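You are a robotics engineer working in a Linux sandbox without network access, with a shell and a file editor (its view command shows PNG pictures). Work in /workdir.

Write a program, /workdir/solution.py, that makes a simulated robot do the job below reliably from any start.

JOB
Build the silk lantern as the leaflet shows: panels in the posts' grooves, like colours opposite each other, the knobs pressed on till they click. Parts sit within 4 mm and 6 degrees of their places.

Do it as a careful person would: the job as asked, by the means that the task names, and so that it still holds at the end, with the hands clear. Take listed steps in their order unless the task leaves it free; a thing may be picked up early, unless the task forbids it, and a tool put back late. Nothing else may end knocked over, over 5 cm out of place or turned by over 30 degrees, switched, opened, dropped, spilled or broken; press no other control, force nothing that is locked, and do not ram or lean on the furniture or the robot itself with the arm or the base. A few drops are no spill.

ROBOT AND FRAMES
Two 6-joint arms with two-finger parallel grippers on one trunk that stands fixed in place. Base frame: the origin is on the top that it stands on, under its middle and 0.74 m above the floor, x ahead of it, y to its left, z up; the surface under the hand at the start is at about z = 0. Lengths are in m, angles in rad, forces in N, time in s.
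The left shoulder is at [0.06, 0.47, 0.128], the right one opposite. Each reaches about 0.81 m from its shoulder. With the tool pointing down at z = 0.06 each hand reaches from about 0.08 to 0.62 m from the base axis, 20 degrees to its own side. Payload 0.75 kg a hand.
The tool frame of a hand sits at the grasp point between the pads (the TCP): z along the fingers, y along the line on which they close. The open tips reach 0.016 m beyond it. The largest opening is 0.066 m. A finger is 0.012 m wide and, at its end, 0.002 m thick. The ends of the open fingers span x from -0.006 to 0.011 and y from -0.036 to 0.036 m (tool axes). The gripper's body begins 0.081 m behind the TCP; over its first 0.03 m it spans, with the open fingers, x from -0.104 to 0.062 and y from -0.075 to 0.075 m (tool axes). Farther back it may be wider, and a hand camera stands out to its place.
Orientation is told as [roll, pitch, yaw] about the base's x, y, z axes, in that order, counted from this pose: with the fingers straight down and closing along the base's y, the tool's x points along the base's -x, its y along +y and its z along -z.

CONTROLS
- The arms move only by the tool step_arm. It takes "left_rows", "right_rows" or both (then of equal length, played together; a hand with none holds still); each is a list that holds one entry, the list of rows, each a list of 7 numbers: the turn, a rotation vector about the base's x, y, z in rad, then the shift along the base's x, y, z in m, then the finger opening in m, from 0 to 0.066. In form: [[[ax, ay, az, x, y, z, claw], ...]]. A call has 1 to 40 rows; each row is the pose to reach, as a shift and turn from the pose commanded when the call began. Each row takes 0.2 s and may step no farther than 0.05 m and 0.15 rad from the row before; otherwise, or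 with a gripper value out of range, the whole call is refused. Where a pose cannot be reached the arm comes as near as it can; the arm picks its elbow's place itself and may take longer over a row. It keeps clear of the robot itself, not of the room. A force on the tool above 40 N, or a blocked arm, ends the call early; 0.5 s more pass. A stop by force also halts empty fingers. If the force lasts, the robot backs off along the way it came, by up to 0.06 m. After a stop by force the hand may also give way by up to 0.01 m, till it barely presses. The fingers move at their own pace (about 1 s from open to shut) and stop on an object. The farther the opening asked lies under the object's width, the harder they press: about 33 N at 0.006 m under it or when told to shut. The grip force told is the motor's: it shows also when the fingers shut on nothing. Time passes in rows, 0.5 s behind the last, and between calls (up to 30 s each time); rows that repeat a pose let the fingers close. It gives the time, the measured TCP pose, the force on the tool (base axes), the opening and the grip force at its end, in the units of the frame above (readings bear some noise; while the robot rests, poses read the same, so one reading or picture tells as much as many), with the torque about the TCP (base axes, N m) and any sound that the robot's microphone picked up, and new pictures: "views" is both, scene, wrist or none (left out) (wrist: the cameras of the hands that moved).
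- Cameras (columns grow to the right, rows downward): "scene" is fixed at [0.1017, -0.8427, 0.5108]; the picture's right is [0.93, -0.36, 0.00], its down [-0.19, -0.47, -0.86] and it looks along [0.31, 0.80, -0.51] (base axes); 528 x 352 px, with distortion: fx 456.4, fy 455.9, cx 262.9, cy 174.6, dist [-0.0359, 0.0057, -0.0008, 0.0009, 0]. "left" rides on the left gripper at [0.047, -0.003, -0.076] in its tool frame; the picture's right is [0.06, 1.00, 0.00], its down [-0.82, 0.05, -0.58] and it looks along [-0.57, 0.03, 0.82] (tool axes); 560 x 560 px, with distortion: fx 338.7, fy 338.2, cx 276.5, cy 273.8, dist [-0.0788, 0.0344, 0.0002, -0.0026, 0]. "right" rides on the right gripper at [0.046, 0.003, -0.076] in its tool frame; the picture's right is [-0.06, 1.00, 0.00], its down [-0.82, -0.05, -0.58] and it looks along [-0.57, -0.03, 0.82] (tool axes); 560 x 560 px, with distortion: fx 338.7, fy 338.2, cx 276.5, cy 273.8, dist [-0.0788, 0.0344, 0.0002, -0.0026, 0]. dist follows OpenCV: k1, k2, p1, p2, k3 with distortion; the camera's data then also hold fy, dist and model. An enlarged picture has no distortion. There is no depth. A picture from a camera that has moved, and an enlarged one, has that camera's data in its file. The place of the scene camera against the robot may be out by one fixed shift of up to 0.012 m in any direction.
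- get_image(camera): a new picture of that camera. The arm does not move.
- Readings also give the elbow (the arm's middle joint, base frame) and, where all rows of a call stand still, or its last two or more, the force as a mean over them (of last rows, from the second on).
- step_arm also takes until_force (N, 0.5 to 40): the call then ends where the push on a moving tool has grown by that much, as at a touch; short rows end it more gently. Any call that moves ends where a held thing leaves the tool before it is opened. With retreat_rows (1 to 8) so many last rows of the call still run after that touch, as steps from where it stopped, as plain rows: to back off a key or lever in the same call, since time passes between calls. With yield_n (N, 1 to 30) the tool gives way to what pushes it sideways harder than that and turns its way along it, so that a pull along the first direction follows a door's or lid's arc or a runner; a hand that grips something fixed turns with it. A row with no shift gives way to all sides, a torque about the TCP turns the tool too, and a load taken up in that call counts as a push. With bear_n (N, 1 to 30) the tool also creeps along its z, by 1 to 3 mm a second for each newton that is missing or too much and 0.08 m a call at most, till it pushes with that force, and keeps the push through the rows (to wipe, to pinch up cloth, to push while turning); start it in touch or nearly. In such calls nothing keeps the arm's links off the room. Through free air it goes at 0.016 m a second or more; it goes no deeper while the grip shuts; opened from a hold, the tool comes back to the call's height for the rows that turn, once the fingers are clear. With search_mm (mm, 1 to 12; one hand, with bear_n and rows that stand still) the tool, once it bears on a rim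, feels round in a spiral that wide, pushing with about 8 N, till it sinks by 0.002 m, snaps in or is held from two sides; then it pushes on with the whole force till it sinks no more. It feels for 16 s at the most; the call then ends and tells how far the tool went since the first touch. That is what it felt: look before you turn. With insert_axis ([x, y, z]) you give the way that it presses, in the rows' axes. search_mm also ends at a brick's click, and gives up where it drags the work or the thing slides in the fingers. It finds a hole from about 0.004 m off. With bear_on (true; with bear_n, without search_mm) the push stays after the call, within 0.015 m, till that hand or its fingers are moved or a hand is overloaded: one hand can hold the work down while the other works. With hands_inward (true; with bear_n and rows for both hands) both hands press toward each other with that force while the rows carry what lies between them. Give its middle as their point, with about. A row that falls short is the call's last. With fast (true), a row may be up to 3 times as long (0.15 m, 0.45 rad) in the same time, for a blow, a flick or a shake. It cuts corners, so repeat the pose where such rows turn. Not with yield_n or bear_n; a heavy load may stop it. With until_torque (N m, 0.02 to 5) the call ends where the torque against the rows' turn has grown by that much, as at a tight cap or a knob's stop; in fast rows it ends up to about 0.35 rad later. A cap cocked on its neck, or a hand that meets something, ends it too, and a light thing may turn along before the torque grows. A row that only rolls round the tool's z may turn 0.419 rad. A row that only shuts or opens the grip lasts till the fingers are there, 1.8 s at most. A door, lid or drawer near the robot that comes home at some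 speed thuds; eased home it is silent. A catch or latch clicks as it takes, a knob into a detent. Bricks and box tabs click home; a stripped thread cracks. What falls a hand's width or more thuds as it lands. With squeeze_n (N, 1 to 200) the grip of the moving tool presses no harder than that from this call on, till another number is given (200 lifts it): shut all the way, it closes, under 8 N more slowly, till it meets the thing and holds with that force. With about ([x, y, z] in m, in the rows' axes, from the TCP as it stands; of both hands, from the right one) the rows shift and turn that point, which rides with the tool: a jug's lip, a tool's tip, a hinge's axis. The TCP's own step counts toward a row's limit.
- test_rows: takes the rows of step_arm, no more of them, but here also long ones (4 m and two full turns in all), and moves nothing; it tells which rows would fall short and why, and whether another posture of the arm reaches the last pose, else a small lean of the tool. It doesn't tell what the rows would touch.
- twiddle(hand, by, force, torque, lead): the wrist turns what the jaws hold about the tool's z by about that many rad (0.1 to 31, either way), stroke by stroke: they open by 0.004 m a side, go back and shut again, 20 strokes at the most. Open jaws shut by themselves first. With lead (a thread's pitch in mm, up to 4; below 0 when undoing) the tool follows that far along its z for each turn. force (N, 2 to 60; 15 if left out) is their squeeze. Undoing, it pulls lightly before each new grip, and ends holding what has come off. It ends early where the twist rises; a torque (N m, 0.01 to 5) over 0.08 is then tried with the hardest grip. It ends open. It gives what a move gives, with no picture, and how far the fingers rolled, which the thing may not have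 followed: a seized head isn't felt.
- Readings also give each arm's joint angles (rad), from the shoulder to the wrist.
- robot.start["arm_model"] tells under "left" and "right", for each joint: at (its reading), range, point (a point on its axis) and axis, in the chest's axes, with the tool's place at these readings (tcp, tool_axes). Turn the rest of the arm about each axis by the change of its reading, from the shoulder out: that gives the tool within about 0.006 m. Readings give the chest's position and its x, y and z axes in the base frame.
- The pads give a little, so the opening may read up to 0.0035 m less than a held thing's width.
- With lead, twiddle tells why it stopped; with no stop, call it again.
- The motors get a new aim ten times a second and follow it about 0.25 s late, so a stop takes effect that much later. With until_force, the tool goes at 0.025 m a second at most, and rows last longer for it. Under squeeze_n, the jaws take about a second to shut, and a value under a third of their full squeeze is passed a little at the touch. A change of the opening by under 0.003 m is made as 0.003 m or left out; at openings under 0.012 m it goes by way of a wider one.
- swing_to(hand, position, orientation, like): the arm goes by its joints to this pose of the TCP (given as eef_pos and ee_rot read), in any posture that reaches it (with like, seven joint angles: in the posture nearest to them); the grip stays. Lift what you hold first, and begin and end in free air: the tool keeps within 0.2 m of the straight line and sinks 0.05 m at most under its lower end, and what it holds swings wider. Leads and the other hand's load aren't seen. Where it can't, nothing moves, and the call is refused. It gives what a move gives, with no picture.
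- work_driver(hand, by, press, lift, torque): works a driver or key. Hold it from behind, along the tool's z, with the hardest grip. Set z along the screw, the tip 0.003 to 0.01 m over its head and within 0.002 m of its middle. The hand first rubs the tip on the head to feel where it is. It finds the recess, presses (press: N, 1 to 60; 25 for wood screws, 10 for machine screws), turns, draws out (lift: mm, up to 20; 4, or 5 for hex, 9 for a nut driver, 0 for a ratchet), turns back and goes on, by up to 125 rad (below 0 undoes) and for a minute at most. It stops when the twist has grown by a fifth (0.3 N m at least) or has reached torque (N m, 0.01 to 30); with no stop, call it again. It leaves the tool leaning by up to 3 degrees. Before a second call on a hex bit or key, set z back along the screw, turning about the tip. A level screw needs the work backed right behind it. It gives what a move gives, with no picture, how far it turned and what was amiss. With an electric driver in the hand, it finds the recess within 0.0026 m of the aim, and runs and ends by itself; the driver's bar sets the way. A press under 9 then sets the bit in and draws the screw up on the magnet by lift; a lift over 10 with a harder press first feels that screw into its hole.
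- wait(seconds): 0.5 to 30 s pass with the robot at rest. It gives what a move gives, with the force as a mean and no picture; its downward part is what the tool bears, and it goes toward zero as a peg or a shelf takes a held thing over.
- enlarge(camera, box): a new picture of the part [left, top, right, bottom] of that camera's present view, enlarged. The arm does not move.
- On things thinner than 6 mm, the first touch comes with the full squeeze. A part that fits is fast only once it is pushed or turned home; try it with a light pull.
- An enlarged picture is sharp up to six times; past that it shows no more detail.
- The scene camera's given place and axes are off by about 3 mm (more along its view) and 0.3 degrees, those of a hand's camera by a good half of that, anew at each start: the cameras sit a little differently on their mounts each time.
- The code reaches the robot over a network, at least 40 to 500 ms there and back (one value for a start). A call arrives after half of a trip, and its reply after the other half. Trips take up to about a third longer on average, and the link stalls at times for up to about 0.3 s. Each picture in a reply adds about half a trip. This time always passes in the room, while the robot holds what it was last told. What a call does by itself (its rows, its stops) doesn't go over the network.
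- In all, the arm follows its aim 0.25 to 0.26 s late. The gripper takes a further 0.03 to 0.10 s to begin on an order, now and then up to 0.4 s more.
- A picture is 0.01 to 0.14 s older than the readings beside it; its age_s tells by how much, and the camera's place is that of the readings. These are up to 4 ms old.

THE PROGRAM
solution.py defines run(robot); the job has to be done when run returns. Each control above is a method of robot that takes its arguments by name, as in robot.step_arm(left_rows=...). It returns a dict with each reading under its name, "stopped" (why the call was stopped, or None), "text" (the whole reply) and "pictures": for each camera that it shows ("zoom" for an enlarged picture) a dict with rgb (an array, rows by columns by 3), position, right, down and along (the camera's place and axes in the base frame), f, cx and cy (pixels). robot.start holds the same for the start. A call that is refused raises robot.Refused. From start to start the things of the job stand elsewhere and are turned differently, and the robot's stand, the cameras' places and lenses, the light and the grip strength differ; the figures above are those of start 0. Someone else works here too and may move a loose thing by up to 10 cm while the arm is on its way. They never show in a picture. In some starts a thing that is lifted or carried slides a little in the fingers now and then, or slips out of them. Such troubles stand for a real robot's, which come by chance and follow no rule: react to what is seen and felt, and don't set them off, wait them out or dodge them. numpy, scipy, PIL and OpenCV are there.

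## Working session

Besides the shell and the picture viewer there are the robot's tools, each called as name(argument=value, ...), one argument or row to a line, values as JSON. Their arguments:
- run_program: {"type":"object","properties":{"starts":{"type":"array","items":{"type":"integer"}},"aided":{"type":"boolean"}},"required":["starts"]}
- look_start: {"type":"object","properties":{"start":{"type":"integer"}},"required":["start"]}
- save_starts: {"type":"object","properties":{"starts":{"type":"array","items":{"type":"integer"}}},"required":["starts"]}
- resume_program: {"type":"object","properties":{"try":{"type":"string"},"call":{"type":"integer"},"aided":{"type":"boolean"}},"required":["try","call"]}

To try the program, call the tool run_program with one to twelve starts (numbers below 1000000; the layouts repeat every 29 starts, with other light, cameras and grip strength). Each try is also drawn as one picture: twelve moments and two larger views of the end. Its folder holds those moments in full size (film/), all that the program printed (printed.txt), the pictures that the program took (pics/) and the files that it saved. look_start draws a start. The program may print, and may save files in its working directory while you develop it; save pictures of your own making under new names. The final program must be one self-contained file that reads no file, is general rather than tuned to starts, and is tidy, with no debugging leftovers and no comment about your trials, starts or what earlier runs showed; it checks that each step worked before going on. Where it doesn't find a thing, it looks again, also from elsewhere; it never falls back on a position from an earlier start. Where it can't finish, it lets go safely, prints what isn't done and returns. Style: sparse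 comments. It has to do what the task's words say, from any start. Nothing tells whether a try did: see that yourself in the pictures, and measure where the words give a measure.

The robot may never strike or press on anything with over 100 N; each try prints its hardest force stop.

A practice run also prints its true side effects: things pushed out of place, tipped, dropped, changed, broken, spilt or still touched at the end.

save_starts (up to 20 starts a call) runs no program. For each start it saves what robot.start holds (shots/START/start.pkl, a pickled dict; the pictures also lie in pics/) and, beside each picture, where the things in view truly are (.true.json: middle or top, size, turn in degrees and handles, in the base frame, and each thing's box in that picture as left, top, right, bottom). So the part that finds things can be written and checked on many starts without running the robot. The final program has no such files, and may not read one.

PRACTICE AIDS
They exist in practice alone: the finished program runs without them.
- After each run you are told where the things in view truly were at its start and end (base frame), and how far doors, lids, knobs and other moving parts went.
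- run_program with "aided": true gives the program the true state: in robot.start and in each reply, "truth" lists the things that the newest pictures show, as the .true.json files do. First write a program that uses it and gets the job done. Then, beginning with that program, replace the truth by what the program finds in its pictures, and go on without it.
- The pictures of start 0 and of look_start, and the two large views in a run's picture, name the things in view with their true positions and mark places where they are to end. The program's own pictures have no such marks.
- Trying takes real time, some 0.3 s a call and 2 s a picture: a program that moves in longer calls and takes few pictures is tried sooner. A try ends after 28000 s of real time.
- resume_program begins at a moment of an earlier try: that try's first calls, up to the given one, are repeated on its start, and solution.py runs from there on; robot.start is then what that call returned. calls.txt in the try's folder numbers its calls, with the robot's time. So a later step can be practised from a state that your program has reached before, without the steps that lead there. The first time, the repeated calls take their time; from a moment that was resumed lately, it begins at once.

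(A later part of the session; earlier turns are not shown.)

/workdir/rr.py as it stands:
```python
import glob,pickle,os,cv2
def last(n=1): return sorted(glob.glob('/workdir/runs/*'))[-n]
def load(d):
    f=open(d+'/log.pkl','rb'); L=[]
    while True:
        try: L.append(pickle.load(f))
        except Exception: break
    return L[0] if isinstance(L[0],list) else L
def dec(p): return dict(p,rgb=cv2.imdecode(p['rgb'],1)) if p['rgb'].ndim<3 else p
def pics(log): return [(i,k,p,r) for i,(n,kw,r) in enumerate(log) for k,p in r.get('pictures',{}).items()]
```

```bash
cd /workdir && sed -n 1,300p src/p6_job.py
```

```text
# ---------------------------------------------------------------- the job

SEATED = {'candle': spread((0.2, 0.2, 1), (0.4, 0.4, 1)), 'post': spread((0.2, 0.2, 0.8), (0.25, 0.25, 0.2)),
          'panel': spread((0.3, 0.1, 0.3), (0.6, 0.5, 0.3)), 'frame': spread((0.2, 0.2, 0.5), (0.7, 0.7, 0.4)),
          'knob': spread((1, 1, 1), (0.6, 0.6, 0.5))}
SLID = spread((0.1, 2.5, 0.1), (1.5, 0.05, 2))
BLURRED = spread((0.3, 0.5, 0.3), (0.1, 0.1, 0.3))
SIDEWAYS = np.array([1, 0, 1, 0, 1, 0])
AWKWARD = 1.5


class Builder(Scene):

    def __init__(self, robot):
        super().__init__(robot)
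        self.seats, self.homes, self.lost, self.setbacks = [], {}, [], 0

    def built(self):
        return [self.base] + [seat.part for seat in self.seats if seat.part]

    # ------------------------------------------------------------ taking and setting down

    def holder(self, part):
        return next((arm for arm in (self.right, self.left) if arm.held is part), None)

    def take(self, arm, part, G, upright=True):
        """Closes the hand on a part by the grasp G, coming from above or else along the fingers."""
        kind, reach = KINDS[part.name], Reach(arm, upright=upright)
        above = reach.away(part.pose() @ G)
        if not self.holder(part):
            self.homes[part] = [(part.parent, part.T)]
        arm.claw = kind.open
        height = next((h for h in (0.06, 0.045) if reach.strain(part.pose() @ G, h) < 2
                       and reach.free(part.pose() @ G, h, kind.open, part)), kind.lift)
        arm.travel(arm.tool.joints_for(shifted(part.pose() @ G, above * height)))
        for height in (0.022, 0.0):
            before = part.pose()
            self.world.doubt(part, spread((0.5, 0, 0), 0) * (part.name == 'panel'))
            score = self.track([arm.look()], [part], [ON_TABLE * k for k in (0.3, 1, 2.5)], part.level(above))
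            if score is not None and score < 1.2 or norm((part.pose() - before)[:3, 3]) > 0.02:
                raise Astray(part)
            arm.straight(shifted(part.pose() @ G, above * (height + 3 * MM)), 0.008)
        miss = arm.settle(part.pose() @ G, np.zeros((1, 3)), 0.9 * MM, 3, above)
        arm.grip(0.0, kind.squeeze)
        say('grip', part.name, arm.opening / MM, miss / MM, (inv(G) @ inv(part.pose()) @ arm.pose())[:3, 3] / MM)
        askew = 0.02 * norm(G[::2, 1]) * (part.name == 'panel')
        if not max(1.5 * MM, kind.width - 4.2 * MM) < arm.opening < kind.width + 2.2 * MM + askew:
            arm.grip(kind.open)
            raise Astray(part, 'was missed')
        self.hold(arm, part, G)

    def hold(self, arm, part, G):
        """Takes a part to be where the closed pads put it."""
        off = inv(arm.pose()) @ part.pose() @ G
        G = squared(G) if part.name == 'panel' else G
        self.world.place(part, arm.tool, pose(off[:3, 3] * (1, 0, 1), rot_y(turn_of(off)[1])) @ inv(G), np.zeros(6))
        self.world.doubt(part, spread((1.5 if part.name in ('knob', 'candle') else 0.3, 1, 0.3), (0.8, 0.3, 0.8)), G)
        arm.held = part
        self.G = G  # dev

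    def pick(self, arm, part, G):
        kind, in_lantern = KINDS[part.name], part.parent is self.base
        self.take(arm, part, G)
        arm.rise(max(kind.lift, (kind.entry + 0.03 - part.pose()[2, 3]) * in_lantern), 0.006)

    def let_go(self, arm, by=0.012):
        part, arm.held = arm.held, None
        self.world.place(part, None, part.pose(), spread(1, 1.5))
        arm.grip(min(WIDE, KINDS[part.name].width + by))

    def set_down(self, arm, T):
        part = arm.held
        arm.travel(arm.tool.joints_for(shifted(T @ inv(part.T), Z * 0.04)))
        self.track([arm.look()], [part], [SLID * k for k in (0.6, 1.5, 4)], arm.pads(), 1.65)
        arm.straight(shifted(T @ inv(part.T), Z * 6 * MM), 0.008)
        arm.straight(shifted(T @ inv(part.T), -Z * MM), 0.002, learn=0, rest=1)
        self.let_go(arm)
        self.world.place(part, None, T, ON_TABLE)
        arm.rise(0.05, 0.008)

    @contextlib.contextmanager
    def foresight(self):
        """Gives the right hand's reach as it will be once the lantern stands."""
        self.world.keep_out['lantern'] = plain_shape((-70, -70, 0), (70, 70, 185), BLACK), self.base.pose()
        try:
            yield Reach(self.right, self.all('post') + self.all('panel'))
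        finally:
            del self.world.keep_out['lantern']

    def bare_spots(self, part, lying=False):
        """Places on the table from which the right hand takes a part with ease; a lying one points to its shoulder."""
        disc = cv2.circle(np.zeros((29, 29), np.float32), (14, 14), 14, 1, -1)
        places = Plan(self.views, (0.08, -0.54), (0.48, 0.14)).search([(TABLE, 0.0, disc / disc.sum())], count=70, apart=0.035)
        places = [T for score, T in places if score > 0.6]
        if lying:
            places = [T @ pose(R=rot_z(np.arctan2(y, x) + swing)) @ LYING[part.name] for T in places for swing in (0, -0.6, 0.6)
                      for x, y, _ in [self.right.chain.shoulder - T[:3, 3]]]
        places = np.array(places).reshape(-1, 4, 4)
        others = self.world.things(but=[part])
        with self.foresight() as reach:
            return [Spot(T, 4 if lying and part.name == 'post' else 12) for T in places[gaps(part.shape, places, others) > 0.03]
                    if reach.can_take(part, T, 8 if lying else 0.2)]

    def set_aside(self, part, lying=False):
        """Stands or lays a part on a bare spot, with either hand. False if neither can."""
        spots = self.bare_spots(part, lying)
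        for arm in (self.right, self.left):
            if self.holder(part) not in (arm, None):
                continue
            if arm is self.left:
                self.park(self.right)
            plan = best_plan(arm, part, spots, ways=cross_grasps(part.name) if lying else None)
            if plan:
                G, spot, turn = plan
                say('note', 'aside', lying, part.name, arm.side, spot.T[:2, 3], G[:3, 2])
                if not arm.held:
                    self.pick(arm, part, G)
                self.set_down(arm, spot.T @ turn)
                self.park(self.left)
                return True
        return False

    def stand_up(self, part):
        """Stands a part on a bare spot. If it lies awkwardly, it is first laid elsewhere."""
        return self.set_aside(part) or part.name in LYING and self.set_aside(part, lying=True) and self.set_aside(part)

    # ------------------------------------------------------------ seating

    def steady(self):
        """A post that nothing touches stands upright in its socket."""
        for seat in self.seats:
            if seat.name == 'post' and seat.part:
                off = inv(seat.T) @ seat.part.T
                top = apply(off, Z * POST_WOOD) * (1, 1, 0)
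                foot = np.clip(top, -0.6 * MM, 0.6 * MM)
                R = rot_of(np.cross(Z, np.clip(top - foot, -3 * MM, 3 * MM)) * 0.4 / POST_WOOD) @ rot_z(np.clip(yaw_of(off), -0.05, 0.05))
                self.world.place(seat.part, self.base, seat.T @ pose(foot, R), SEATED['post'])

    def landmarks(self, but=()):
        return [part for part in self.built() if part.name not in ('panel', 'knob') and part not in but]

    def follow_lantern(self, view, but=()):
        """Measures the lantern in a view. Gives the parts that served as landmarks."""
        self.steady()
        fixed = self.landmarks(but)
        score = self.track([view], fixed, [NUDGED * k for k in (1, 5, 16)], good=1.4, by_colour=False)
        if score is not None and score < 1.05:
            raise Astray(self.base)
        return fixed

    def inspect(self):
        """Measures the lantern from above."""
        arm, top = self.right, apply(self.base.pose(), Z * POST_TOP)
        view = self.peek(arm, top, 0.27, within=25 * DEG, ignore=self.built()) or self.peek(arm, top, 0.25, ignore=self.built())
        if view:
            fixed = self.follow_lantern(view)
            fit(self.world, [zoom for zoom in [arm.zoom(apply(self.base.pose(), square(0.07, POST_TOP)))] if zoom], fixed)
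        say('inspect', [np.r_[apply(inv(s.T) @ s.part.T, Z * POST_WOOD)[:2] / MM, yaw_of(inv(s.T) @ s.part.T) / DEG] for s in self.seats[1:5] if s.name == 'post' and s.part])

    def gauge(self, arm, earlier=None):
        """Finds how a panel sits between the pads, from its top corners or, given a list of earlier views, also its foot.

        Gives the enlarged views and how far the corners were off.
        """
        part, world, whole = arm.held, self.world, earlier is not None
        near = np.sign(apply(inv(part.T), arm.camera.T[:3, 3])[0])
        corners = (np.array([(-48, 0, 114), (48, 0, 114), (48, 0, 0)]) * (near, 1, 1) * MM)[:2 + whole]
        zooms = [arm.zoom(apply(part.pose(), corners[:1]), 140), arm.zoom(apply(part.pose(), corners[1:]), 150 + 70 * whole)]
        if not all(zooms):
            raise Trouble('the panel has swung out of view')
        for _ in range(1 + 2 * whole):
            T = inv(arm.camera.T) @ part.T
            ends = [bar_end([pair[k > 0] for pair in [zooms, *(earlier or ())]], T, corner, k != 1, 0.7 * (not whole))
                    for k, corner in enumerate(corners)]
            ways, misses, scores = map(np.array, zip(*ends))
            say('  gauge', misses / MM, scores)
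            off = np.abs(misses).max() if scores.min() > 1.05 else np.inf
            if whole or 0.6 * MM < off < np.inf:
                world.doubt(part, SLID * (1, 1, 1, 1, 0, 1), arm.pads())
                A = adjoint(inv(T)) @ world.relative(part, arm.camera)
                world.update(np.c_[np.cross(corners, ways), ways] @ A, misses, np.where(scores > 1.05, 0.1, 10) * MM)
            if whole:
                world.doubt(part, BLURRED * SIDEWAYS, arm.pads())
                fit(world, zooms, [part])
            if off < 0.4 * MM:
                break
        return zooms, off

    def sight(self, arm, seat, close=True, touching=False):
        """Measures the held part and its seat. Gives how far a panel's corners were off."""
        part, kind, world = arm.held, KINDS[seat.name], self.world
        view = arm.look()
        fixed = self.follow_lantern(view, seat.supports() if touching else ())
        zooms, off = [], 0
        if seat.name != 'panel':
            score = self.track([view], [part], [SLID * k for k in (0.6, 1.5, 4)], arm.pads(), 1.65)
            if score is not None and score < 1.1:
                raise Trouble('cannot tell how the %s sits in the hand' % part.name)
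        elif part.pose()[2, 3] > POST_TOP - 0.012:
            zooms, off = self.gauge(arm)
        if close:
            marks = Marks(world, view, part).points
            zooms += [arm.zoom(apply(part.pose(), points)) for points in kind.sights
                      if (norm(marks - points.mean(0)) < np.ptp(points[:, 0])).any()]
            world.doubt(part, BLURRED * (SIDEWAYS if seat.name == 'panel' else 1), arm.pads())
            world.doubt(self.base, NUDGED)
            fine = fit(world, [zoom for zoom in zooms if zoom], fixed + [part])
            say('  zoom', [(b.name, *f) for b, f in fine.items() if f[1]])
        say('sight', turn_of(part.T @ self.G) / DEG, (part.T @ self.G)[:3, 3] / MM)
        return off

    def seat_it(self, arm, seat, turn):
        part, kind = arm.held, KINDS[seat.name]

        def aim(depth, offset=np.eye(4)):
            return shifted(seat.pose(depth) @ offset @ turn @ inv(part.T), Z * (seat.depth() - depth))

        def sunk():
            return seat.depth() - apply(inv(seat.pose()) @ part.pose(), kind.feet)[:, 2].max()

        def state():
            return apply(inv(seat.pose() @ turn) @ part.pose(), kind.feet[:2]) / MM - (kind.feet[:2] + Z * seat.depth()) / MM

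        def backdrops():
            """Shifts toward the lantern's middle at which a panel's foot stands out, best against the table."""
            outside = [y for y in (-0.042, -0.048, -0.054) for T in [aim(-HOVER - 4 * MM, pose(Y * y))]
                       if arm.strain(T) < 1.5 and arm.clearance([arm.tool.joints_for(T)])[0] > 0.012]
            return outside + [0.019, 0.025, 0.031]

        def line_up(attempt):
            if seat.name == 'panel':
                earlier = []
                for k, inward in enumerate(backdrops() + backdrops()[:2]):
                    arm.straight(aim(-HOVER - (12, 3)[k % 2] * MM, pose(Y * inward)))
                    zooms, off = self.gauge(arm, earlier)
                    if earlier and off < 0.4 * MM:
                        break
                    earlier = [zooms]
                else:
                    raise Trouble('cannot tell how the panel sits in the hand')
                arm.straight(aim(-HOVER), 0.006)
                self.sight(arm, seat, False)
                arm.settle(aim(-0.026), apply(part.T, kind.feet), MM, 4)
            for height in (9 * MM, 4 * MM):
                arm.straight(aim(-height), 0.004)
                if MM < self.sight(arm, seat) < np.inf or sunk() < -height - 4 * MM:
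                    return False
            x, y, yaw = RNG.normal(size=3) * np.clip(attempt - 1, 0, 3) * (0.17 * MM, 0.17 * MM, 0.15 * DEG)
            miss = arm.settle(aim(-1.8 * MM, pose((x, y, 0), rot_z(yaw))), apply(part.T, kind.feet), kind.within)
            say('settled', seat.name, attempt, miss / MM, state())
            return True

        def lower(depth, first):
            arm.straight(shifted(arm.pose(), Z * (sunk() - depth)) if first else aim(depth), 0.0015 if depth < 0.015 else 0.004, learn=0)
            felt = sunk()
            self.sight(arm, seat, False, touching=True)
            say('  stage', depth / MM, felt / MM, sunk() / MM, state())
            if depth > 0.1:
                return sunk() > depth - 0.025
            return sunk() > 0.95 * depth - 2 * MM and (depth > 0.015 or felt - sunk() < 1.5 * MM)

        height = 0.04 if arm.strain(aim(-0.04)) < 1.5 else HOVER
        arm.travel(arm.tool.joints_for(aim(-height, pose(Y * backdrops()[0] * (seat.name == 'panel')))))
        for attempt in range(6):
            self.sight(arm, seat, False)
            if line_up(attempt) and all(lower(depth, depth == kind.stages[0]) for depth in kind.stages):
                break
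            arm.rise(sunk() + (HOVER if seat.name == 'panel' else 0.012), 0.004)
        else:
            raise Trouble('the %s does not go in' % seat.name)

    def press(self, arm):
        """Pushes straight down, harder step by step, until something clicks. Gives whether it did."""
        start = T = arm.pose()
        for _ in range(18):
            T = shifted(T, (start - arm.pose())[:3, 3] * (0.6, 0.6, 0) - Z * 2 * MM)
            if 'snap' in arm.sounds or not arm.follow([arm.tool.joints_for(T)], step=0.003, learn=0, rest=1):
                break
            say('press', (arm.pose() - start)[:3, 3] / MM, arm.reply['right_ft_force'])
        arm.follow([arm.q], learn=0)
        return 'snap' in arm.sounds

    def tamp(self, arm, knob):
        """Presses on a knob with the shut fingertips. Gives whether it clicked."""
        top, reach = apply(knob.pose(), Z * 0.025), Reach(arm)
        ways = [(cost + reach.strain(T, 0.03), T) for G, cost in grasps('knob')
                for T in [pose(top - G[:3, :3] @ (2.5 * MM, 0, 16 * MM), G[:3, :3])]]
        cost, T = min(ways, key=lambda way: way[0])
        arm.claw = 0.0
        arm.travel(arm.tool.joints_for(shifted(T, Z * 0.03)))
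        arm.settle(shifted(T, Z * 3 * MM), np.zeros((1, 3)), MM, 3)
        arm.straight(T, 0.002)
        clicked = self.press(arm)
        arm.rise(0.04, 0.008)
        return clicked

    def leave(self, arm, seat, turn):
        """Lets go of a seated part and checks that it stays."""
```

```bash
cd /workdir && sed -n 301,600p src/p6_job.py
```

```text
        part = arm.held
        self.let_go(arm)
        self.world.place(part, self.base, inv(self.base.pose()) @ seat.pose() @ turn, SEATED[seat.name])
        self.homes[part] = [(self.base, part.T)]
        seat.part = part
        arm.rise(0.05, 0.008)
        view = arm.look()
        self.follow_lantern(view)
        score = self.track([view], [part], [np.zeros(6)])
        say('seated', seat.name, score, turn_of(inv(seat.T @ turn) @ part.T) / DEG, (inv(seat.T @ turn) @ part.T)[:3, 3] / MM)
        if score is not None and score < 1.3 or not seat.holds(part):
            seat.part = None
            raise Astray(part)

    # ------------------------------------------------------------ fallen things

    def push(self, part, push):
        """Slides a flat panel along and, where the stroke ends at a wall, stands it up there."""
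        arm, inside = push.arm, inv(push.frames[0]) @ part.pose()
        arm.claw = SPREAD
        arm.travel(arm.tool.joints_for(shifted(push.start(), Z * 0.04)))
        self.track([arm.look()], [part], [ON_TABLE * k for k in (0.3, 1)], part.level())
        push.frames[0] = part.pose() @ inv(inside)
        arm.straight(shifted(push.start(), Z * 5 * MM), 0.008)
        arm.straight(shifted(push.start(), -Z * 1.5 * MM), 0.002, learn=0)
        frames = [blend(A, B, t) for A, B in zip(push.frames, push.frames[1:]) for t in np.linspace(0, 1, 6)]
        tools = [shifted(F @ push.hand, -Z * 1.5 * MM) for F in frames]
        arm.follow([arm.tool.joints_for(T) for T in tools], 0.005, learn=0)
        end = push.frames[-1]
        if push.wall:
            arm.follow([arm.tool.joints_for(push.arc(a * DEG, (5 + a / 10) * MM)) for a in (0, 0, *range(0, 71, 3))], 0.01, learn=0)
            tip = apply(inv(end) @ arm.pose() @ inv(push.hand), (-push.half, 0, 2.6 * MM))
            angle = np.arcsin(min(1, tip[2] / push.half / 2))
            push.frames[-1] = end @ pose((tip - apply(inv(end) @ push.tilted(angle), (-push.half, 0, 2.6 * MM))) * (1, 1, 0))
            self.world.place(part, None, push.tilted(angle) @ inside, spread(3, 2))
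            score = self.track([arm.look()], [part], [np.zeros(6), spread(5, 4)])
            say('note', 'raised', score, angle / DEG, (push.frames[-1] - end)[:2, 3] / MM, (part.pose() - push.tilted(angle) @ inside)[:3, 3] / MM)
            arm.follow([arm.tool.joints_for(push.arc(a * DEG, 5 * MM)) for a in range(int(angle / DEG), 94, 2)], 0.01, learn=0, rest=1)
            arm.look()  # dev
            end = push.tilted(np.pi / 2)
            arm.rise(0.008, 0.002)
        else:
            arm.straight(end @ pose(-X * 6 * MM) @ push.hand, 0.004, learn=0)
        arm.rise(0.05, 0.008)
        self.world.place(part, None, end @ inside, ON_TABLE)

    def rescue(self, part):
        """Gets a fallen panel into either hand. A flat one is first pushed to a wall and stood up against it."""
        arms = self.left, self.right
        walls = [body for body in self.world.bodies() if body is self.base or body.shape.stuff[0] == PINE]
        for _ in range(8):
            for arm in arms:
                self.park(arm)
            hold = rim_hold(arms, part, part.pose())
            if hold:
                arm, G = hold
                say('note', 'rim', arm.side, G[:3, 3] / MM, G[:3, 2])
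                self.take(arm, part, G, False)
                arm.rise(max(0.06, 0.04 - apply(part.pose(), part.shape.cloud)[:, 2].min()), 0.006)
                return
            push = next_push(arms, part, walls) or next_push(arms, part, walls, self.all('knob') + self.all('frame'))
            if not push:
                break
            say('note', 'push', push.arm.side, push.wall and push.wall.name, push.frames[0][:2, 3] / MM, push.frames[-1][:2, 3] / MM)
            self.push(part, push)
            self.seek(part, [(None, part.T)])
        raise Trouble('cannot get hold of the fallen panel')

    # ------------------------------------------------------------ fetching

    def face(self, arm, giver, part):
        """Measures a panel in the other hand by a look at its face."""
        middle, way = apply(part.pose(), part.shape.middle), part.pose()[:3, 1]
        view = self.peek(arm, middle, 0.25, way * np.sign(way @ (middle - arm.chain.shoulder - 0.3 * Z)), 60 * DEG, [part])
        if view:
            self.track([view], [part], [SLID * k for k in (1, 3, 6)], giver.pads(), 1.65)

    def hand_over(self, giver, taker, part, wanted):
        """One hand holds a panel out, and the other takes it by one of the wanted grasps. Gives that one, or None."""
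        self.park(taker)
        meet = meeting(giver, taker, part, wanted)
        if not meet:
            return None
        own, q, G = meet
        say('pass', giver.side, giver.tool.pose_at(q)[:3, 3], own[:3, 2], own[:3, 3], tilt_of(giver.tool.pose_at(q) @ inv(own)) / DEG)
        if not giver.held:
            self.pick(giver, part, own)
        giver.travel(q)
        self.world.doubt(part, SLID * 2, giver.pads())
        if self.setbacks:
            self.face(taker, giver, part)
        self.take(taker, part, G, False)
        giver.held = None
        giver.grip(KINDS['panel'].open)
        giver.straight(giver.pose() @ pose(-Z * 0.06))
        self.park(giver)
        return G

    def pick_for(self, part, seats, limit=np.inf):
        """Picks a resting part up with the right hand, if it can then be seated. Gives (grasp, seat, turn), or None."""
        plan = None if self.holder(part) else best_plan(self.right, part, seats, limit)
        if plan:
            self.pick(self.right, part, plan[0])
        return plan

    def fetch_panel(self, part, seats):
        """Gets a panel's top into the right hand, passing it from hand to hand where needed."""
        left, right = self.left, self.right
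        if not self.holder(part) and not part.parent:
            self.rescue(part)
        plan = self.pick_for(part, seats, AWKWARD)
        if plan:
            return plan
        options = list(plans(right, part, seats))
        tops, sides = [G for G, *_ in options], [G for G, _ in side_grasps() if abs(G[0, 2]) > 0.8]
        for _ in range(4):
            if not right.held:
                taken = self.hand_over(left, right, part, tops)
                plan = next((option for option in options if option[0] is taken), None) or self.pick_for(part, seats)
                if plan:
                    break
            useful = [side for top in tops for side in sides if apart(left, side, top)]
            if (left.held or self.hand_over(right, left, part, useful[:8]) is None) \
                    and (right.held or self.hand_over(left, right, part, sides) is None):
                break
        return plan

    def fetch(self, part, seats):
        """Gets a part into the right hand. Gives (grasp, seat, turn)."""
        if part.name == 'panel':
            plan = self.fetch_panel(part, seats)
        else:
            if (self.holder(part) or part.name != 'frame' and tilt_of(part.pose()) > 10 * DEG) and not self.stand_up(part):
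                raise Trouble('cannot stand the %s up' % part.name)
            if part.shape is self.shapes['plain post']:
                turn, = self.find_grooves(part, [pose()])
                self.world.place(part, None, part.pose() @ turn, ON_TABLE)
                part.shape = self.shapes['post']
            plan = self.pick_for(part, seats, AWKWARD)
            if not plan:
                self.set_aside(part)
                plan = self.pick_for(part, seats)
        if not plan:
            raise Trouble('cannot get the ' + part.name)
        return plan

    # ------------------------------------------------------------ the steps

    def make_room(self):
        """Draws the base nearer if a side is out of reach, and moves what the lantern would put out of reach."""
        for _ in range(2):
            if hardest_panel(self.right, self.seats, np.zeros(3)) > 0.7:
                self.draw_base()
        for part in self.all('knob') + self.all('frame'):
            with self.foresight() as reach:
                easy = reach.can_take(part, part.pose(), AWKWARD)
            if not easy:
                self.set_aside(part)

    def draw_base(self):
        """Pulls the base along by the shut fingertips in its hollow."""
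        arm, base = self.right, self.base
        others = self.world.things(but=[base])
        toward = unit((arm.chain.shoulder - base.pose()[:3, 3]) * (1, 1, 0))
        shifts = [rot_z(angle * DEG) @ toward * far * MM for angle in range(-60, 61, 15) for far in (15, 25, 35, 45)]
        shifts = [(min(hardest_panel(arm, self.seats, shift), 9) + 10 * norm(shift) - shift @ toward, shift) for shift in shifts
                  if gaps(base.shape, np.array([shifted(base.pose(), shift * t) for t in (0.5, 1)]), others).min() > 0.01]
        if not shifts:
            return
        shift = min(shifts, key=lambda pair: pair[0])[1]
        say('note', 'draw', shift * 1000)
        heading = np.arctan2(-shift[1], -shift[0])
        arm.claw = 0.0
        arm.travel(arm.tool.joints_for(pose(apply(base.pose(), Z * 0.09), rot_z(heading) @ TOOL_DOWN)))
        self.follow_lantern(arm.look())
        T = pose(apply(base.pose(), Z * (BASE_TOP + 4 * MM)), rot_z(heading) @ TOOL_DOWN)
        arm.straight(T, 0.008)
        arm.straight(shifted(T, shift + unit(shift) * 0.012), 0.004, learn=0)
        arm.straight(shifted(T, shift), 0.004, learn=0)
        arm.rise(0.07)
        self.world.place(base, None, shifted(base.pose(), shift), ON_TABLE * 1.5)
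        self.follow_lantern(arm.look())

    def open_seats(self, part):
        seats = [seat for seat in self.seats if seat.name == part.name and not seat.part]
        if part.name != 'panel':
            return seats
        return [seat for seat in seats if seat.opposite.part and seat.opposite.part.shape is part.shape] \
            or [seat for seat in seats if not seat.opposite.part]

    def well_held(self, part):
        """Whether a part could be seated as it sits in the hand."""
        if part.name != 'panel':
            return part.shape is not self.shapes['plain post']
        return any(norm(off[:3, 3]) < 0.02 and norm(turn_of(off)) < 0.3 for G, _ in grasps('panel') for off in [part.T @ G])

    def install(self, name, count):
        """Sees to it that this many parts of a kind are in their seats."""
        arm = self.right
        if sum(part.name == name for part in self.built()) >= count:
            return
        loose = [part for part in self.all(name) if part not in self.built()]
        loose.sort(key=lambda part: (part.parent is not None, norm(part.pose()[:3, 3] - arm.chain.shoulder)))
        part = arm.held or self.left.held or loose[self.setbacks // 3 % len(loose)]
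        plan = None
        if arm.held and self.setbacks % 2 and self.well_held(part):
            plan = best_plan(arm, part, self.open_seats(part))
        elif name in ('panel', 'frame') and not self.holder(part):
            self.inspect()
        say('plan', name)
        _, seat, turn = plan or self.fetch(part, self.open_seats(part))
        self.homes[part][1:] = [(self.base, seat.T @ turn)]
        arm.sounds = ''
        self.seat_it(arm, seat, turn)
        clicked = name != 'knob' or self.press(arm)
        self.leave(arm, seat, turn)
        if not (clicked or self.tamp(arm, part)):
            print('No click was heard from a knob.')

    def recover(self):
        """Gets the hands clear, and finds what was lost."""
        for arm in (self.right, self.left):
            arm.note(self.robot.wait(seconds=0.5))
            arm.check_grip()
            if arm is self.right or not arm.held:
                deep = KINDS[arm.held.name].entry + HOVER - arm.held.pose()[2, 3] if arm.held else 0
                if arm.pose()[2, 3] < 0.27 or deep > 0:
                    arm.rise(max(0.05, deep), 0.008)
        while self.lost:
            thing = self.lost[0]
            if not self.holder(thing):
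                self.seek(thing, self.homes.get(thing, [(thing.parent, thing.T)]))
                for seat in self.open_seats(thing):
                    if seat.holds(thing):
                        seat.part = thing
                        if thing.name == 'knob':
                            self.right.sounds = ''
                            self.tamp(self.right, thing)
            self.lost.pop(0)

    def persist(self, step, *arguments):
        """Tries a step until it works."""
        for count in range(8):
            self.setbacks = count
            try:
                if count:
                    self.recover()
                return step(*arguments)
            except Defeat:
                raise
            except (Trouble, self.robot.Refused) as trouble:
                print('Setback:', trouble)
                say('note', trouble)
                if isinstance(trouble, Astray) and trouble.thing not in self.lost:
                    self.lost.append(trouble.thing)
        raise Trouble('gave up after too many setbacks')

    def build(self):
        self.survey()
        self.seats = lantern_seats(self.base)
        self.persist(self.make_room)
        for name, total in (('candle', 1), ('post', 4), ('panel', 4), ('frame', 1), ('knob', 4)):
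            for count in range(1, total + 1):
                self.persist(self.install, name, count)

    def stand_clear(self):
        """Sets down whatever is still held, and parks the arms."""
        for arm in (self.right, self.left):
            with contextlib.suppress(Trouble, self.robot.Refused):
                if arm.held:
                    self.recover()
                    plan = best_plan(arm, arm.held, self.bare_spots(arm.held))
                    if plan:
                        self.set_down(arm, plan[1].T @ plan[2])
                self.park(arm)


def run(robot):
    builder = Builder(robot)
    try:
        builder.build()
    except Trouble as trouble:
        undone = [seat.name for seat in builder.seats if not seat.part] or ['all']
        print('Stopped: %s. Not in place: %s.' % (trouble, ', '.join(undone)))
    builder.stand_clear()
```

```bash
cd /workdir && cat src/p4_scene.py devlog.py
```

```text
# ---------------------------------------------------------------- what is where

HALF = np.arange(0, 180, 4) * DEG
ON_TABLE = spread((0.01, 0.01, 3), (4, 4, 0.05))
NUDGED = spread((0.01, 0.01, 0.3), (0.5, 0.5, 0.01))
IN_STAND = {'post': spread((0.3, 0.3, 1), (0.6, 0.6, 0.2)), 'panel': spread((1.8, 0.2, 0.3), (0.7, 2.5, 0.2))}
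IN_HOLDER = [pose(c * 0.03 / PITCH + Z * STAND_FLOOR) for c in CORNERS]
COUNTS = {'base': 1, 'candle': 1, 'holder': 1, 'panel': 4, 'frame': 1, 'knob': 4}

TURNED = np.arange(-44, 45, 4) * DEG
LYING = {'candle': pose((-0.024, 0, 0.019), rot_y(90 * DEG)), 'knob': pose((-0.012, 0, 0.0082), rot_y(81.6 * DEG)),
         'post': pose((-0.068, 0, 0.01), rot_y(90 * DEG)), 'panel': pose((0, 0.057, 0.0025), rot_x(90 * DEG))}


def leaflet_shape():
    s = Shape()
    s.solid([(x, y, z) for y in (-215, 215) for x, z in ((-3, 0), (125, 270), (200, 270), (200, 0))], PAPER)
    return s.done()


def leaflet_pattern():
    """Bare table before its foot and beside it, paper behind."""
    x, y = np.meshgrid(*[np.arange(-100, 101) * CELL / MM] * 2)
    before = (x > -25) & (x < -3) & (np.abs(y) < 205)
    behind = (x > 2) & (x < 16) & (np.abs(y) < 205)
    beside = (x > 2) & (x < 16) & (np.abs(np.abs(y) - 232) < 12)
    kernel = (behind / behind.sum() - 0.8 * before / before.sum() - 0.2 * beside / beside.sum()).astype(np.float32)
    return [(WAX, 0.0, kernel), (TABLE, 0.0, -kernel)]


def groove_turn(world, views, T):
    """The quarter turn that lays the grooves of a post at T where its faces show dark middles, and whether that is sure."""
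    votes, counts = np.zeros(4), np.full(4, 15)
    for view, k in itertools.product(views, range(4)):
        F = inv(view.pose()) @ T @ pose(R=rot_z(k * np.pi / 2))
        eye = inv(F)[:3, 3] - X * 0.01
        if eye[0] < max(0.02, 0.4 * abs(eye[1])):
            continue
        points = apply(F, np.array([(10, y, z) for z in range(30, 135, 5) for y in (-6.6, 0, 6.6)]) * MM)
        pixels = view.pixels(points)
        depth = cast(world.bodies(), view.pose(), points / points[:, 2:], 0.3 * MM)[0]
        good = ((depth > points[:, 2] - 2 * MM) & view.inside(pixels)).reshape(-1, 3).all(1)
        light = pick_up(view.tones, pixels[None])[0, :, 0].reshape(-1, 3)[good]
        votes[k] += (np.clip(np.minimum(light[:, 0], light[:, 2]) - light[:, 1], -0.1, 0.4) - 0.1).sum()
        counts[k] += good.sum()
    fits = np.array([np.roll([1, 1, -1, -1], k) @ (votes / counts) for k in range(4)])
    return pose(R=rot_z(fits.argmax() * np.pi / 2)), np.diff(np.sort(fits))[-1] > 0.15


class Scene:
    """Finds the parts and keeps track of them."""

    def __init__(self, robot):
        self.robot, self.world = robot, World()
        self.right, self.left = Arm(robot, self.world, 'right'), Arm(robot, self.world, 'left')
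        self.shapes = {'base': base_shape(), 'candle': candle_shape(), 'post': post_shape(), 'frame': frame_shape(),
                       'knob': knob_shape(), **{colour: panel_shape(colour) for colour in (PINK, TEAL, SILK)}}
        self.shapes['plain post'] = post_shape(())
        self.shapes['holder'] = compound([(self.shapes['plain post'], T) for T in IN_HOLDER])
        self.parts, self.views, self.base = [], [], None
        self.leaflet = Node(self.world, 'leaflet', None, pose())
        for name, low, high in (('unseen', (100, -650, 0), (800, 800, 172)), ('back', (560, -650, 0), (900, 800, 265)),
                                ('other work', (150, 290, 0), (800, 800, 60)), ('other stand', (450, 270, 0), (800, 800, 170)),
                                ('other leaflet', (560, 250, 0), (800, 800, 270)), ('pole', (-150, -45, 0), (42, 45, 600))):
            self.world.keep_out[name] = plain_shape(low, high, BLACK), pose()
        for arm in (self.right, self.left):
            self.world.keep_out[arm.side] = plain_shape((-90, -75, -128), (75, 75, 30), BLACK), pose(arm.chain.shoulder)

    def all(self, name):
        return [part for part in self.parts if part.name == name]

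    def add(self, name, T, sigma=ON_TABLE, kind=None, parent=None):
        self.parts.append(Node(self.world, name, parent, T, sigma, self.shapes[kind or name]))
        return self.parts[-1]

    def refit(self, views, parts):
        """Fits parts to earlier views, one after the other."""
        found = []
        for view in views:
            tool, now = view.camera.parent, view.camera.parent.q
            self.world.joints_moved(tool, view.q)
            found += fit(self.world, [view], parts).values()
            self.world.joints_moved(tool, now)
        return np.array(found)

    def take_in(self, view):
        """Uses one more view of the survey; the base is the first thing to be looked for."""
        self.views.append(view)
        if self.base is None:
            score, T = Plan([view]).search(pattern([(self.shapes['base'], pose())], [0.027]), TURNED, 1)[0]
            if score < 0.75:
                return
            self.base = self.add('base', T, spread((0.01, 0.01, 4), (25, 25, 0.05)))
            self.refit(self.views[::-1], [self.base])
        else:
            fit(self.world, [view], self.parts)

    def find_parts(self, panels):
        """Looks through the views so far for what is still missing."""
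        plan = Plan(self.views)
        score, T = plan.search(leaflet_pattern(), np.arange(-24, 25, 3) * DEG, 1)[0]
        if score > 0.5:
            self.leaflet.T, self.leaflet.shape = T, leaflet_shape()
            self.world.keep_out.pop('back', None)
            plan.bar(self.leaflet.shape, T)
        for name, least, heights, yaws in (('frame', 0.6, [0.009], TURNED), ('candle', 0.42, [0.025, 0.046, 0.056], [0]),
                                           ('knob', 0.5, [0.018], [0]), ('holder', 0.42, [0.09, 0.135, 0.156], TURNED)):
            for score, T in plan.search(pattern([(self.shapes[name], pose())], heights), yaws, 6, 0.02):
                if score > least and len(self.all(name)) < COUNTS[name] and self.vacant(T, 0.02):
                    self.add(name, T)
        if panels and not self.all('panel'):
            self.find_panels(plan)
        self.parts.sort(key=lambda part: -part.shape.radius)
        self.refit(self.views, self.parts)

    def vacant(self, T, room):
        return all(norm((part.pose() - T)[:2, 3]) > room for part in self.parts)

    def find_panels(self, plan):
        parts = [(self.shapes[SILK], pose(Z * STAND_FLOOR))]
        cuts = pattern(parts, [0.07, 0.1, 0.118], WOOD) + pattern(parts, [0.1], SILK)
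        first = plan.search(cuts, HALF, 1)[0][1]
        row = [(score, T) for score, T in plan.search(cuts, yaw_of(first) + np.arange(-2, 3, 2) * DEG, 12, 0.028)
               if score > 0.25 and abs((inv(first) @ T)[0, 3]) < 0.015 and norm((T - first)[:2, 3]) < 0.16][:4]
        offsets = np.sort([(inv(first) @ T)[:3, 3] for _, T in row], axis=0)
        if len(row) < 4 or np.abs(np.diff(offsets[:, 1]) - 0.046).max() > 0.014:
            return
        T = first @ pose((np.median(offsets[:, 0]), offsets[:, 1].mean(), 0))
        rack = Node(self.world, 'rack', None, T, ON_TABLE, plain_shape((-58, -90, 0), (58, 90, 28), PINE))
        panels = [self.add('panel', pose((0, y, STAND_FLOOR)), IN_STAND['panel'], SILK, rack)
                  for y in offsets[:, 1] - offsets[:, 1].mean()]
        self.refit(self.views, panels)
        pinkness = np.array([self.pinkness(panel) for panel in panels])
        say('pinkness', pinkness)
        for panel, value in zip(panels, pinkness):
            panel.shape = self.shapes[PINK if value > np.median(pinkness) else TEAL]
        if np.diff(np.sort(pinkness))[1] < 0.25:
            self.parts = [part for part in self.parts if part not in panels]
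            for node in (rack, *panels):
                node.shape = None

    def pinkness(self, panel):
        sums = {}
        for colour in (PINK, TEAL):
            panel.shape = self.shapes[colour]
            sums[colour] = np.array([colour_match(self.world, view, panel) for view in self.views])
        return np.average(sums[PINK][:, 0] - sums[TEAL][:, 0], weights=sums[PINK][:, 1] + 1)

    def track(self, views, parts, doubts, about=None, good=1.55, by_colour=True):
        """Fits parts, with ever wider doubt about the first, until they fit well.

        Gives how well (up to 2), or None if they are out of sight.
        """
        world, results = self.world, []
        saved = world.snapshot()
        for sigma in doubts:
            world.restore(saved)
            world.doubt(parts[0], sigma, about)
            shares, marks = self.refit(views, parts).T
            colours, areas = np.array([colour_match(world, view, parts[0]) for view in views]).T
            seen = marks.sum() > 5 and areas.sum() > 60
            score = shares @ marks / (marks.sum() + 0.1)
            score += colours @ areas / (areas.sum() + 1) if by_colour else score
            results.append((seen * score - 0.04 * len(results), seen, world.snapshot()))
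            say('   track', parts[0].name, shares, marks.astype(int), colours, areas.astype(int))
            if results[-1][0] > good or not results[0][1]:
                break
        score, seen, state = max(results, key=lambda result: result[0])
        world.restore(state if score > 1.0 else saved)
        return score if seen else None

    def peek(self, arm, target, distance, way=-Z, within=45 * DEG, ignore=(), floor=0.07):
        """Takes the camera to where it sees the target, and gives its view; None if there is no such place."""
        if not arm.held:
            arm.claw = WIDE
        q = arm.viewpoint(np.array(target), distance, way, within, floor, ignore)
        if q is None:
            return None
        arm.travel(q)
        return arm.look()

    def park(self, arm):
        q = arm.chain.solve(pose(arm.chain.shoulder + (0.24, 0, 0.17), TOOL_DOWN))
        if norm(q - arm.q) > 0.05:
            arm.travel(q)

    def survey(self):
        right, left = self.right, self.left
        for arm in (left, right):
            arm.resume()
            arm.rise(max(0.005, 0.26 - arm.pose()[2, 3]))
        self.park(left)
        for jitter in (0, 0.05, 0.08):
            for arm, targets in ((right, ((0.3, -0.22), (0.2, -0.2), (0.24, -0.45), (0.42, -0.48), (0.58, -0.44), (0.5, -0.22),
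                                          (0.42, -0.02), (0.22, 0.0))), (left, ((0.27, -0.02), (0.33, -0.12), (0.3, 0.12), (0.45, 0.08)))):
                for number, target in enumerate(targets):
                    view = self.peek(arm, np.r_[target + RNG.normal(size=2) * jitter, 0.03], 0.4)
                    if view:
                        if number < 2 and not jitter:
                            fit(self.world, [view], arm.fingers)
                        self.take_in(view)
                self.park(arm)
                self.find_parts(panels=arm is left)
            missing = [name for name, count in COUNTS.items() if len(self.all(name)) < count]
            if not missing:
                break
        else:
            raise Trouble('not found: ' + ', '.join(missing))
        del self.world.keep_out['unseen']
        holder = self.all('holder')[0]
        turns = self.find_grooves(holder, IN_HOLDER, self.views)
        self.parts.remove(holder)
        holder.shape = plain_shape((-50, -50, 0), (50, 50, 28), PINE)
        for T, turn in zip(IN_HOLDER, turns):
            self.add('post', T @ turn, IN_STAND['post'], parent=holder)

    def find_grooves(self, body, posts, earlier=()):
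        """Looks from near at the posts that stand at these poses in a body. Gives the quarter turn of each."""
        right, middle, views = self.right, body.pose()[:3, 3], []
        ways = [body.pose()[:3, :3] @ unit(c) for c in CORNERS]
        for way in sorted(ways, key=lambda way: way @ (right.chain.shoulder - middle)):
            view = self.peek(right, middle + Z * 0.1, 0.24, unit(way * 0.6 - Z), 20 * DEG, [body])
            if view:
                self.track([view], [body], [ON_TABLE * 0.5, ON_TABLE * 2])
                views.append(view)
            turns, sure = zip(*(groove_turn(self.world, [*views, *earlier], body.pose() @ T) for T in posts))
            if all(sure) and len(views) > 1:
                break
        return turns

    # ------------------------------------------------------------ lost things

    def circle(self, thing, middle, radius, count, distance, floor):
        """Views of points round a middle, each looking inward."""
        views = []
        for angle in RNG.uniform(0, 7) + np.arange(count) * 2 * np.pi / count:
            outward = rot_z(angle)[:, 0]
            target = np.clip(middle + radius * outward, (0.1, -0.52, 0.01), (0.56, 0.2, 0.17))
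            arm, other = (self.left, self.right) if target[1] > 0 and not self.left.held else (self.right, self.left)
            self.park(other)
            views.append(self.peek(arm, target, distance, -Z - 0.5 * outward, 50 * DEG, [thing], floor))
        return [view for view in views if view]

    def seek(self, thing, homes):
        """Looks in ever wider circles for a thing that has fallen or was moved. homes are (parent, pose) to try first."""
        near, views = apply(thing.pose(), thing.shape.middle) * (1, 1, 0) + Z * 0.03, []
        for radius, count in ((0.05, 3), (0.14, 4), (0.25, 6), (0.36, 8)):
            views += self.circle(thing, near, radius, count, 0.32, 0.15)
            for closer in range(3):
                sure = self.recognise(thing, homes, views)
                if sure > 1 and closer:
                    self.park(self.left)
                    return
                if sure < 0.4 or closer == 2:
                    break
                views += self.circle(thing, apply(thing.pose(), thing.shape.middle), 0, 2, 0.17 + thing.shape.radius, 0.07)
        raise Defeat('cannot find the ' + thing.name)

    def evidence(self, node, views):
        bodies = [body for body in self.world.bodies() if body.shape.stuff[0] != BLACK]
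        shape = compound([(body.shape, inv(node.pose()) @ body.pose()) for body in bodies
                          if body.within(node) and body.shape.stuff[0] != PINE])
        return Evidence(views, [body for body in bodies if not (body.within(node) or body.within(self.left.tool))], shape)

    def choose(self, node, trials, evidence, views):
        """Puts a node at the best of the trials (parent, pose, doubt, favour). Gives how sure that is; over 1 will do."""
        world, saved, results = self.world, self.world.snapshot(), []
        for parent, T, sigma, favour in trials:
            world.restore(saved)
            world.place(node, parent, T, np.zeros(6))
            if evidence.scores(node.pose()[None])[0] > 0.08:
                middle = apply(node.pose(), node.shape.middle)
                best = sorted(views, key=lambda view: -evidence.worth(view, middle))[:4]
                edges = self.track(best, [part for part in self.parts if part.within(node)], [sigma], node.level(), by_colour=False)
                colours = evidence.scores(node.pose()[None])[0]
                say('   guess', node.name, favour, edges or 0.0, colours, middle * 1000, tilt_of(node.pose()) / DEG)
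                results.append((colours + 0.4 * (edges or 0) + favour, min(colours / 0.3, (edges or 0) / 1.1), world.snapshot()))
        _, sure, state = max(results, key=lambda result: result[0], default=(0, 0, saved))
        world.restore(state)
        return sure

    def recognise(self, thing, homes, views):
        """Puts a lost thing, and the stand that it is in, where they fit the views best. Gives how sure that is."""
        stand, sure = thing if thing is self.base else thing.parent, 0
        if stand:
            evidence = self.evidence(stand, views)
            trials = [(None, T, ON_TABLE * 1.5, 0) for T in evidence.search([stand.T[:3, :3]], 40 * DEG)]
            sure = self.choose(stand, [(None, stand.T, NUDGED, 0.15), *trials], evidence, views)
        if thing is not stand:
            if thing.name == 'post':
                thing.shape = self.shapes['plain post']
            evidence = self.evidence(thing, views)
            rests = [T[:3, :3] for T in (pose(), LYING.get(thing.name, pose()))]
            trials = [(parent, T, spread((tilt, tilt, 1), (tilt, tilt, tilt)), 0.2 - 0.02 * tilt) for parent, T in homes for tilt in (0.7, 3)]
            trials += [(None, T, spread((0.01, 0.01, 6), (4, 4, 0.05)), 0.1) for T in evidence.search(rests)]
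            trials += [(None, T, spread(6, 4), 0) for T in evidence.search()]
            sure = self.choose(thing, trials, evidence, views)
            if thing.name == 'post' and thing.parent:
                thing.shape = self.shapes['post']
            if thing.name in ('panel', 'frame') and thing.pose()[2, 2] < 0:
                self.world.place(thing, None, thing.pose() @ pose(2 * thing.shape.middle, rot_y(np.pi)), spread(1, 1))
        say('note', 'found', thing.name, sure, apply(thing.pose(), thing.shape.middle) * 1000, tilt_of(thing.pose()) / DEG)
        return sure


import pickle as _pk, traceback as _tb, time as _time, resource as _rs
_st={}
def _f(x):
    if isinstance(x,(float,np.floating)): return '%.2f'%x
    if isinstance(x,(list,tuple,np.ndarray)): return '['+' '.join(_f(y) for y in x)+']'
    return str(x)
def say(*a):
    r=_st.get('r'); print('%d t%.0f '%(r.n,r.clock)+' '.join(_f(x) for x in a),file=r.txt,flush=True) if r else print(*map(_f,a))
class Log:
    def __init__(s,robot):
        s.r=robot; s.start=robot.start; s.Refused=robot.Refused; s.clock=0; s.n=-1
        s.txt=open('say.txt','w'); s.out=open('log.pkl','wb'); s.add(('start',{},robot.start))
    def add(s,x): s.n+=1; _pk.dump(x,s.out); s.out.flush()
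    def __getattr__(s,n):
        f=getattr(s.r,n)
        def g(**kw):
            try: r=f(**kw)
            except s.Refused as e: say('REFUSED',n,str(e)[:200]); s.add((n,kw,{'refused':str(e)})); raise
            s.clock=r.get('clock',s.clock); k=dict(r); k['pictures']={c:dict(p,rgb=cv2.imencode('.png',np.ascontiguousarray(p['rgb']))[1]) for c,p in r.get('pictures',{}).items()}
            s.add((n,kw,k))
            if r.get('stopped') or r.get('heard') or 'out of reach' in r.get('text',''): say('!!',n,r.get('stopped'),r.get('heard'),'OUT OF REACH' if 'out of reach' in r['text'] else '')
            return r
        return g
_run=run
def run(robot):
    r=_st['r']=Log(robot); t0=_time.process_time()
    try: _run(r)
    except Exception: say(_tb.format_exc()); print(_tb.format_exc()[-600:])
    say('cpu',_time.process_time()-t0,_rs.getrusage(0).ru_maxrss//1024)
```

```bash
cd /workdir && cat sl.sh pv.py sm.py; ./sl.sh 033_start65 40 200 | cut -c1-200 | tail -50; cat runs/033_start65/printed.txt | tail; ls runs/033_start65
```

```text
# usage: sl.sh dir from to [exclude] : say lines between two calls
awk -v a=$2 -v b=$3 '$1>=a && $1<=b' runs/$1/say.txt | grep -v -E "${4:-track base|zoom}" | cut -d' ' -f1,3- | sed 's/\.\([0-9]\)[0-9]/.\1/g; s/-0\.0/0/g; s/0\.0/0/g; s/  */ /g; s/[][]//g' | cut -c1-120
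# pv.py dir cols size call...: montage of logged pictures (nearest picture at or after each call)
import sys
from rr import *; from mont import mont
L=load('runs/'+sys.argv[1]); ims=[]
import cv2
for c in sys.argv[4:]:
    crop=None
    if ':' in c: c,crop=c.split(':'); crop=list(map(int,crop.split(',')))
    i=int(c)
    while not L[i][2].get('pictures'): i+=1
    im=dec(list(L[i][2]['pictures'].values())[0])['rgb'].copy()
    if crop: im=np.ascontiguousarray(im[crop[1]:crop[3],crop[0]:crop[2]])
    cv2.putText(im,str(i),(5,20),0,0.6,(255,0,0),2); ims.append(im)
mont(ims,'v/a.png',int(sys.argv[2]),int(sys.argv[3]))
# compact summary of runs: sm.py prefix...
import sys,glob,re
for pre in sys.argv[1:]:
  for d in sorted(glob.glob('runs/%s*'%pre)):
    try: L=open(d+'/say.txt').read().split('\n')
    except Exception: print(d,'no log'); continue
    out=[]; 
    for l in L:
        w=l.split()
        if len(w)<3: continue
        if w[2]=='plan': out.append(w[3][:2])
        elif w[2]=='pass': out[-1]+='H'
        elif w[2]=='settled': out[-1]+='.'
        elif w[2]=='!!' and 'snap' not in l: out.append('<%s %s>'%(w[0],' '.join(x for x in w[4:] if x!='None')[:32]))
        elif w[2]=='REFUSED': out.append('<%s refused>'%w[0])
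        elif w[2]=='note': out.append('<%s %s>'%(w[0],' '.join(w[3:])[:50]))
        elif w[2]=='cpu': out.append('%s/%s'%(w[0],w[1]))
    print(d[5:],' '.join(out))
79 track panel 0.8 0.8 0.9 0.9 361 351 335 252 0.9 0.9 0 0.9 18667 17253 0 8713
79 guess panel 0.1 1.7 0.6 323.1 49.8 2.5 90
79 track panel 0.8 0.8 0.9 0.9 358 350 336 254 0.9 0.9 0 0.9 18733 18454 0 8606
79 guess panel 0 1.8 0.6 322.3 51.3 3.5 89.3
79 track panel 0.5 0.2 0.4 0.3 330 425 322 228 0.8 0.6 0 0.6 18339 20042 0 8322
79 guess panel 0 0.8 0.4 318.9 55.1 26.7 64.5
79 note found panel 1.6 322.0 50.3 4.2 89.5
80 note push left rack 322.0 50.3 363.2 -4.3
82 track panel 0.6 351 0.9 29665
87 track panel 0.1 252 0.3 10554
87 track panel 0 184 0.4 7536
87 note raised 0.5 58.4 21.3 -2.3 0 0 0
98 track panel 0.6 0.6 0.6 262 238 195 0.8 0.8 0.8 13548 9742 7406
98 guess panel 0.1 1.3 0.5 371.4 -12.8 2.5 90
98 track panel 0.6 0.7 0.6 261 234 199 0.8 0.8 0.8 13125 9776 6544
98 guess panel 0 1.3 0.6 374.7 4.4 11.9 89.6
98 track panel 0.7 0.6 0.6 281 199 190 0.8 0.8 0.7 14034 9467 7469
98 guess panel 0 1.3 0.5 372.6 -10.5 8.4 91.1
98 note found panel 1.2 372.2 5.5 2.4 90
103 track panel 0.6 0.5 0.7 0.6 302 267 94 238 0.8 0.8 0.8 0.8 18964 16844 7909 9436
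103 guess panel 0.1 1.2 0.6 372.2 4.3 2.5 90
103 track panel 0.9 0.7 1.0 0.9 393 334 177 276 0.9 0.9 0.9 0.9 24068 18493 8634 11081
103 guess panel 0 1.8 0.6 366.3 -2.1 3.6 88.3
103 track panel 0.5 0.6 0.6 0.7 355 272 102 235 0.8 0.8 0.8 0.8 20483 18834 8023 10398
103 guess panel 0 1.2 0.6 373.1 3.8 10.9 88.7
103 track panel 0.4 0.4 0.8 0.4 284 219 103 171 0.7 0.7 0.7 0.7 16897 13741 8560 7785
103 guess panel 0 0.9 0.6 397.8 -8.5 3.8 89.8
103 note found panel 1.6 363.1 -1.7 5.8 88.3
104 note push left rack 363.1 -1.7 363.5 -1.9
106 track panel 0.6 359 0.9 29250
111 track panel 0.2 235 0.4 7981
111 track panel 0.4 204 0.4 9057
111 note raised 0.8 55.7 22.7 -2.7 0 0 0
123 track panel 0.6 0.7 0.6 177 131 161 0.8 0.8 0.7 8811 5433 6392
123 guess panel 0.1 1.3 0.5 369.4 -11.5 2.5 90
123 track panel 0.9 0.9 0.8 243 131 182 0.9 0.9 0.9 10113 6135 7726
123 guess panel 0 1.8 0.5 365.6 -3.5 3.2 90.7
123 track panel 0.6 0.4 0.5 164 29 133 0.7 0.8 0.8 7668 4531 6762
123 guess panel 0 1.1 0.5 376.3 6.5 12.4 91.0
123 note found panel 1.7 361.8 -2.0 5.7 89.2
128 track panel 0.6 0.6 0.6 0.8 308 288 162 93 0.8 0.8 0.8 0.8 17282 16902 4588 4443
128 guess panel 0.1 1.3 0.6 373.2 6.7 2.5 90
128 track panel 0 0 0 0 0 0 0 0 0 0 0 0 0 0 0 0
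128 guess panel 0 0 0.7 374.0 5.3 6.7 87.5
128 track panel 0.4 0.4 0.5 0.3 185 168 39 90 0.7 0.7 0.8 0.7 9976 9949 3145 3547
128 guess panel 0 0.8 0.6 394.4 0.2 11.9 89.8
128 track panel 0.6 0.4 0.7 0.6 288 322 128 182 0.8 0.7 0.8 0.8 18028 17335 5348 5680
128 guess panel 0 1.1 0.6 389.4 -13.1 7.3 85.3
128 note found panel 1.2 371.4 6.5 2.4 90
129 cpu 51.8 332
Stopped: cannot get hold of the fallen panel. Not in place: candle, post, post, post, post, panel, panel, panel, panel, frame, knob, knob, knob, knob.
calls.txt
film
film.png
log.pkl
pics
printed.txt
say.txt
solution.py
```

```bash
cd /workdir && rm -f v/a.png; python pv.py 033_start65 3 440 82 87 89 106 111 113; python - <<'E'
from rr import *
L=load('runs/033_start65')
for i in range(81,92):
    n,kw,r=L[i]
    print(i,n,{k:(len(v[0]) if 'rows' in k else v) for k,v in kw.items()}, r.get('left_eef_pos'), r.get('left_ee_rot'), r.get('left_ft_force'), r.get('stopped'), r.get('heard'))
E
```

```text
81 step_arm {'left_rows': 20} [0.2719, 0.0782, 0.0626] [-0.026, -0.323, -0.668] [0.9, -0.1, 2.0] None None
82 get_image {'camera': 'left'} None None None None None
83 step_arm {'left_rows': 6} [0.2735, 0.0769, 0.025] [-0.03, -0.314, -0.665] [0.2, -0.3, 1.0] None None
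84 step_arm {'left_rows': 3} [0.2732, 0.0762, 0.0228] [-0.03, -0.318, -0.658] [-2.6, 3.3, 14.0] None None
85 step_arm {'left_rows': 39} [0.3054, -0.0131, 0.0225] [-0.065, -0.306, -0.077] [-2.4, 4.7, 1.1] None None
86 step_arm {'left_rows': 26} [0.3736, -0.0167, 0.1021] [-0.057, -0.319, -0.059] [-2.6, 5.2, -1.1] None None
87 get_image {'camera': 'left'} None None None None None
88 step_arm {'left_rows': 19} [0.4273, -0.0212, 0.1135] [-0.054, -0.321, -0.058] [-3.4, 5.8, -1.3] None None
89 get_image {'camera': 'left'} None None None None None
90 step_arm {'left_rows': 4} [0.4278, -0.0215, 0.1244] [-0.058, -0.325, -0.052] [-3.5, 5.6, -1.9] None None
91 step_arm {'left_rows': 4} [0.4289, -0.0219, 0.1447] [-0.063, -0.328, -0.046] [-2.9, 5.0, -1.5] None None
```

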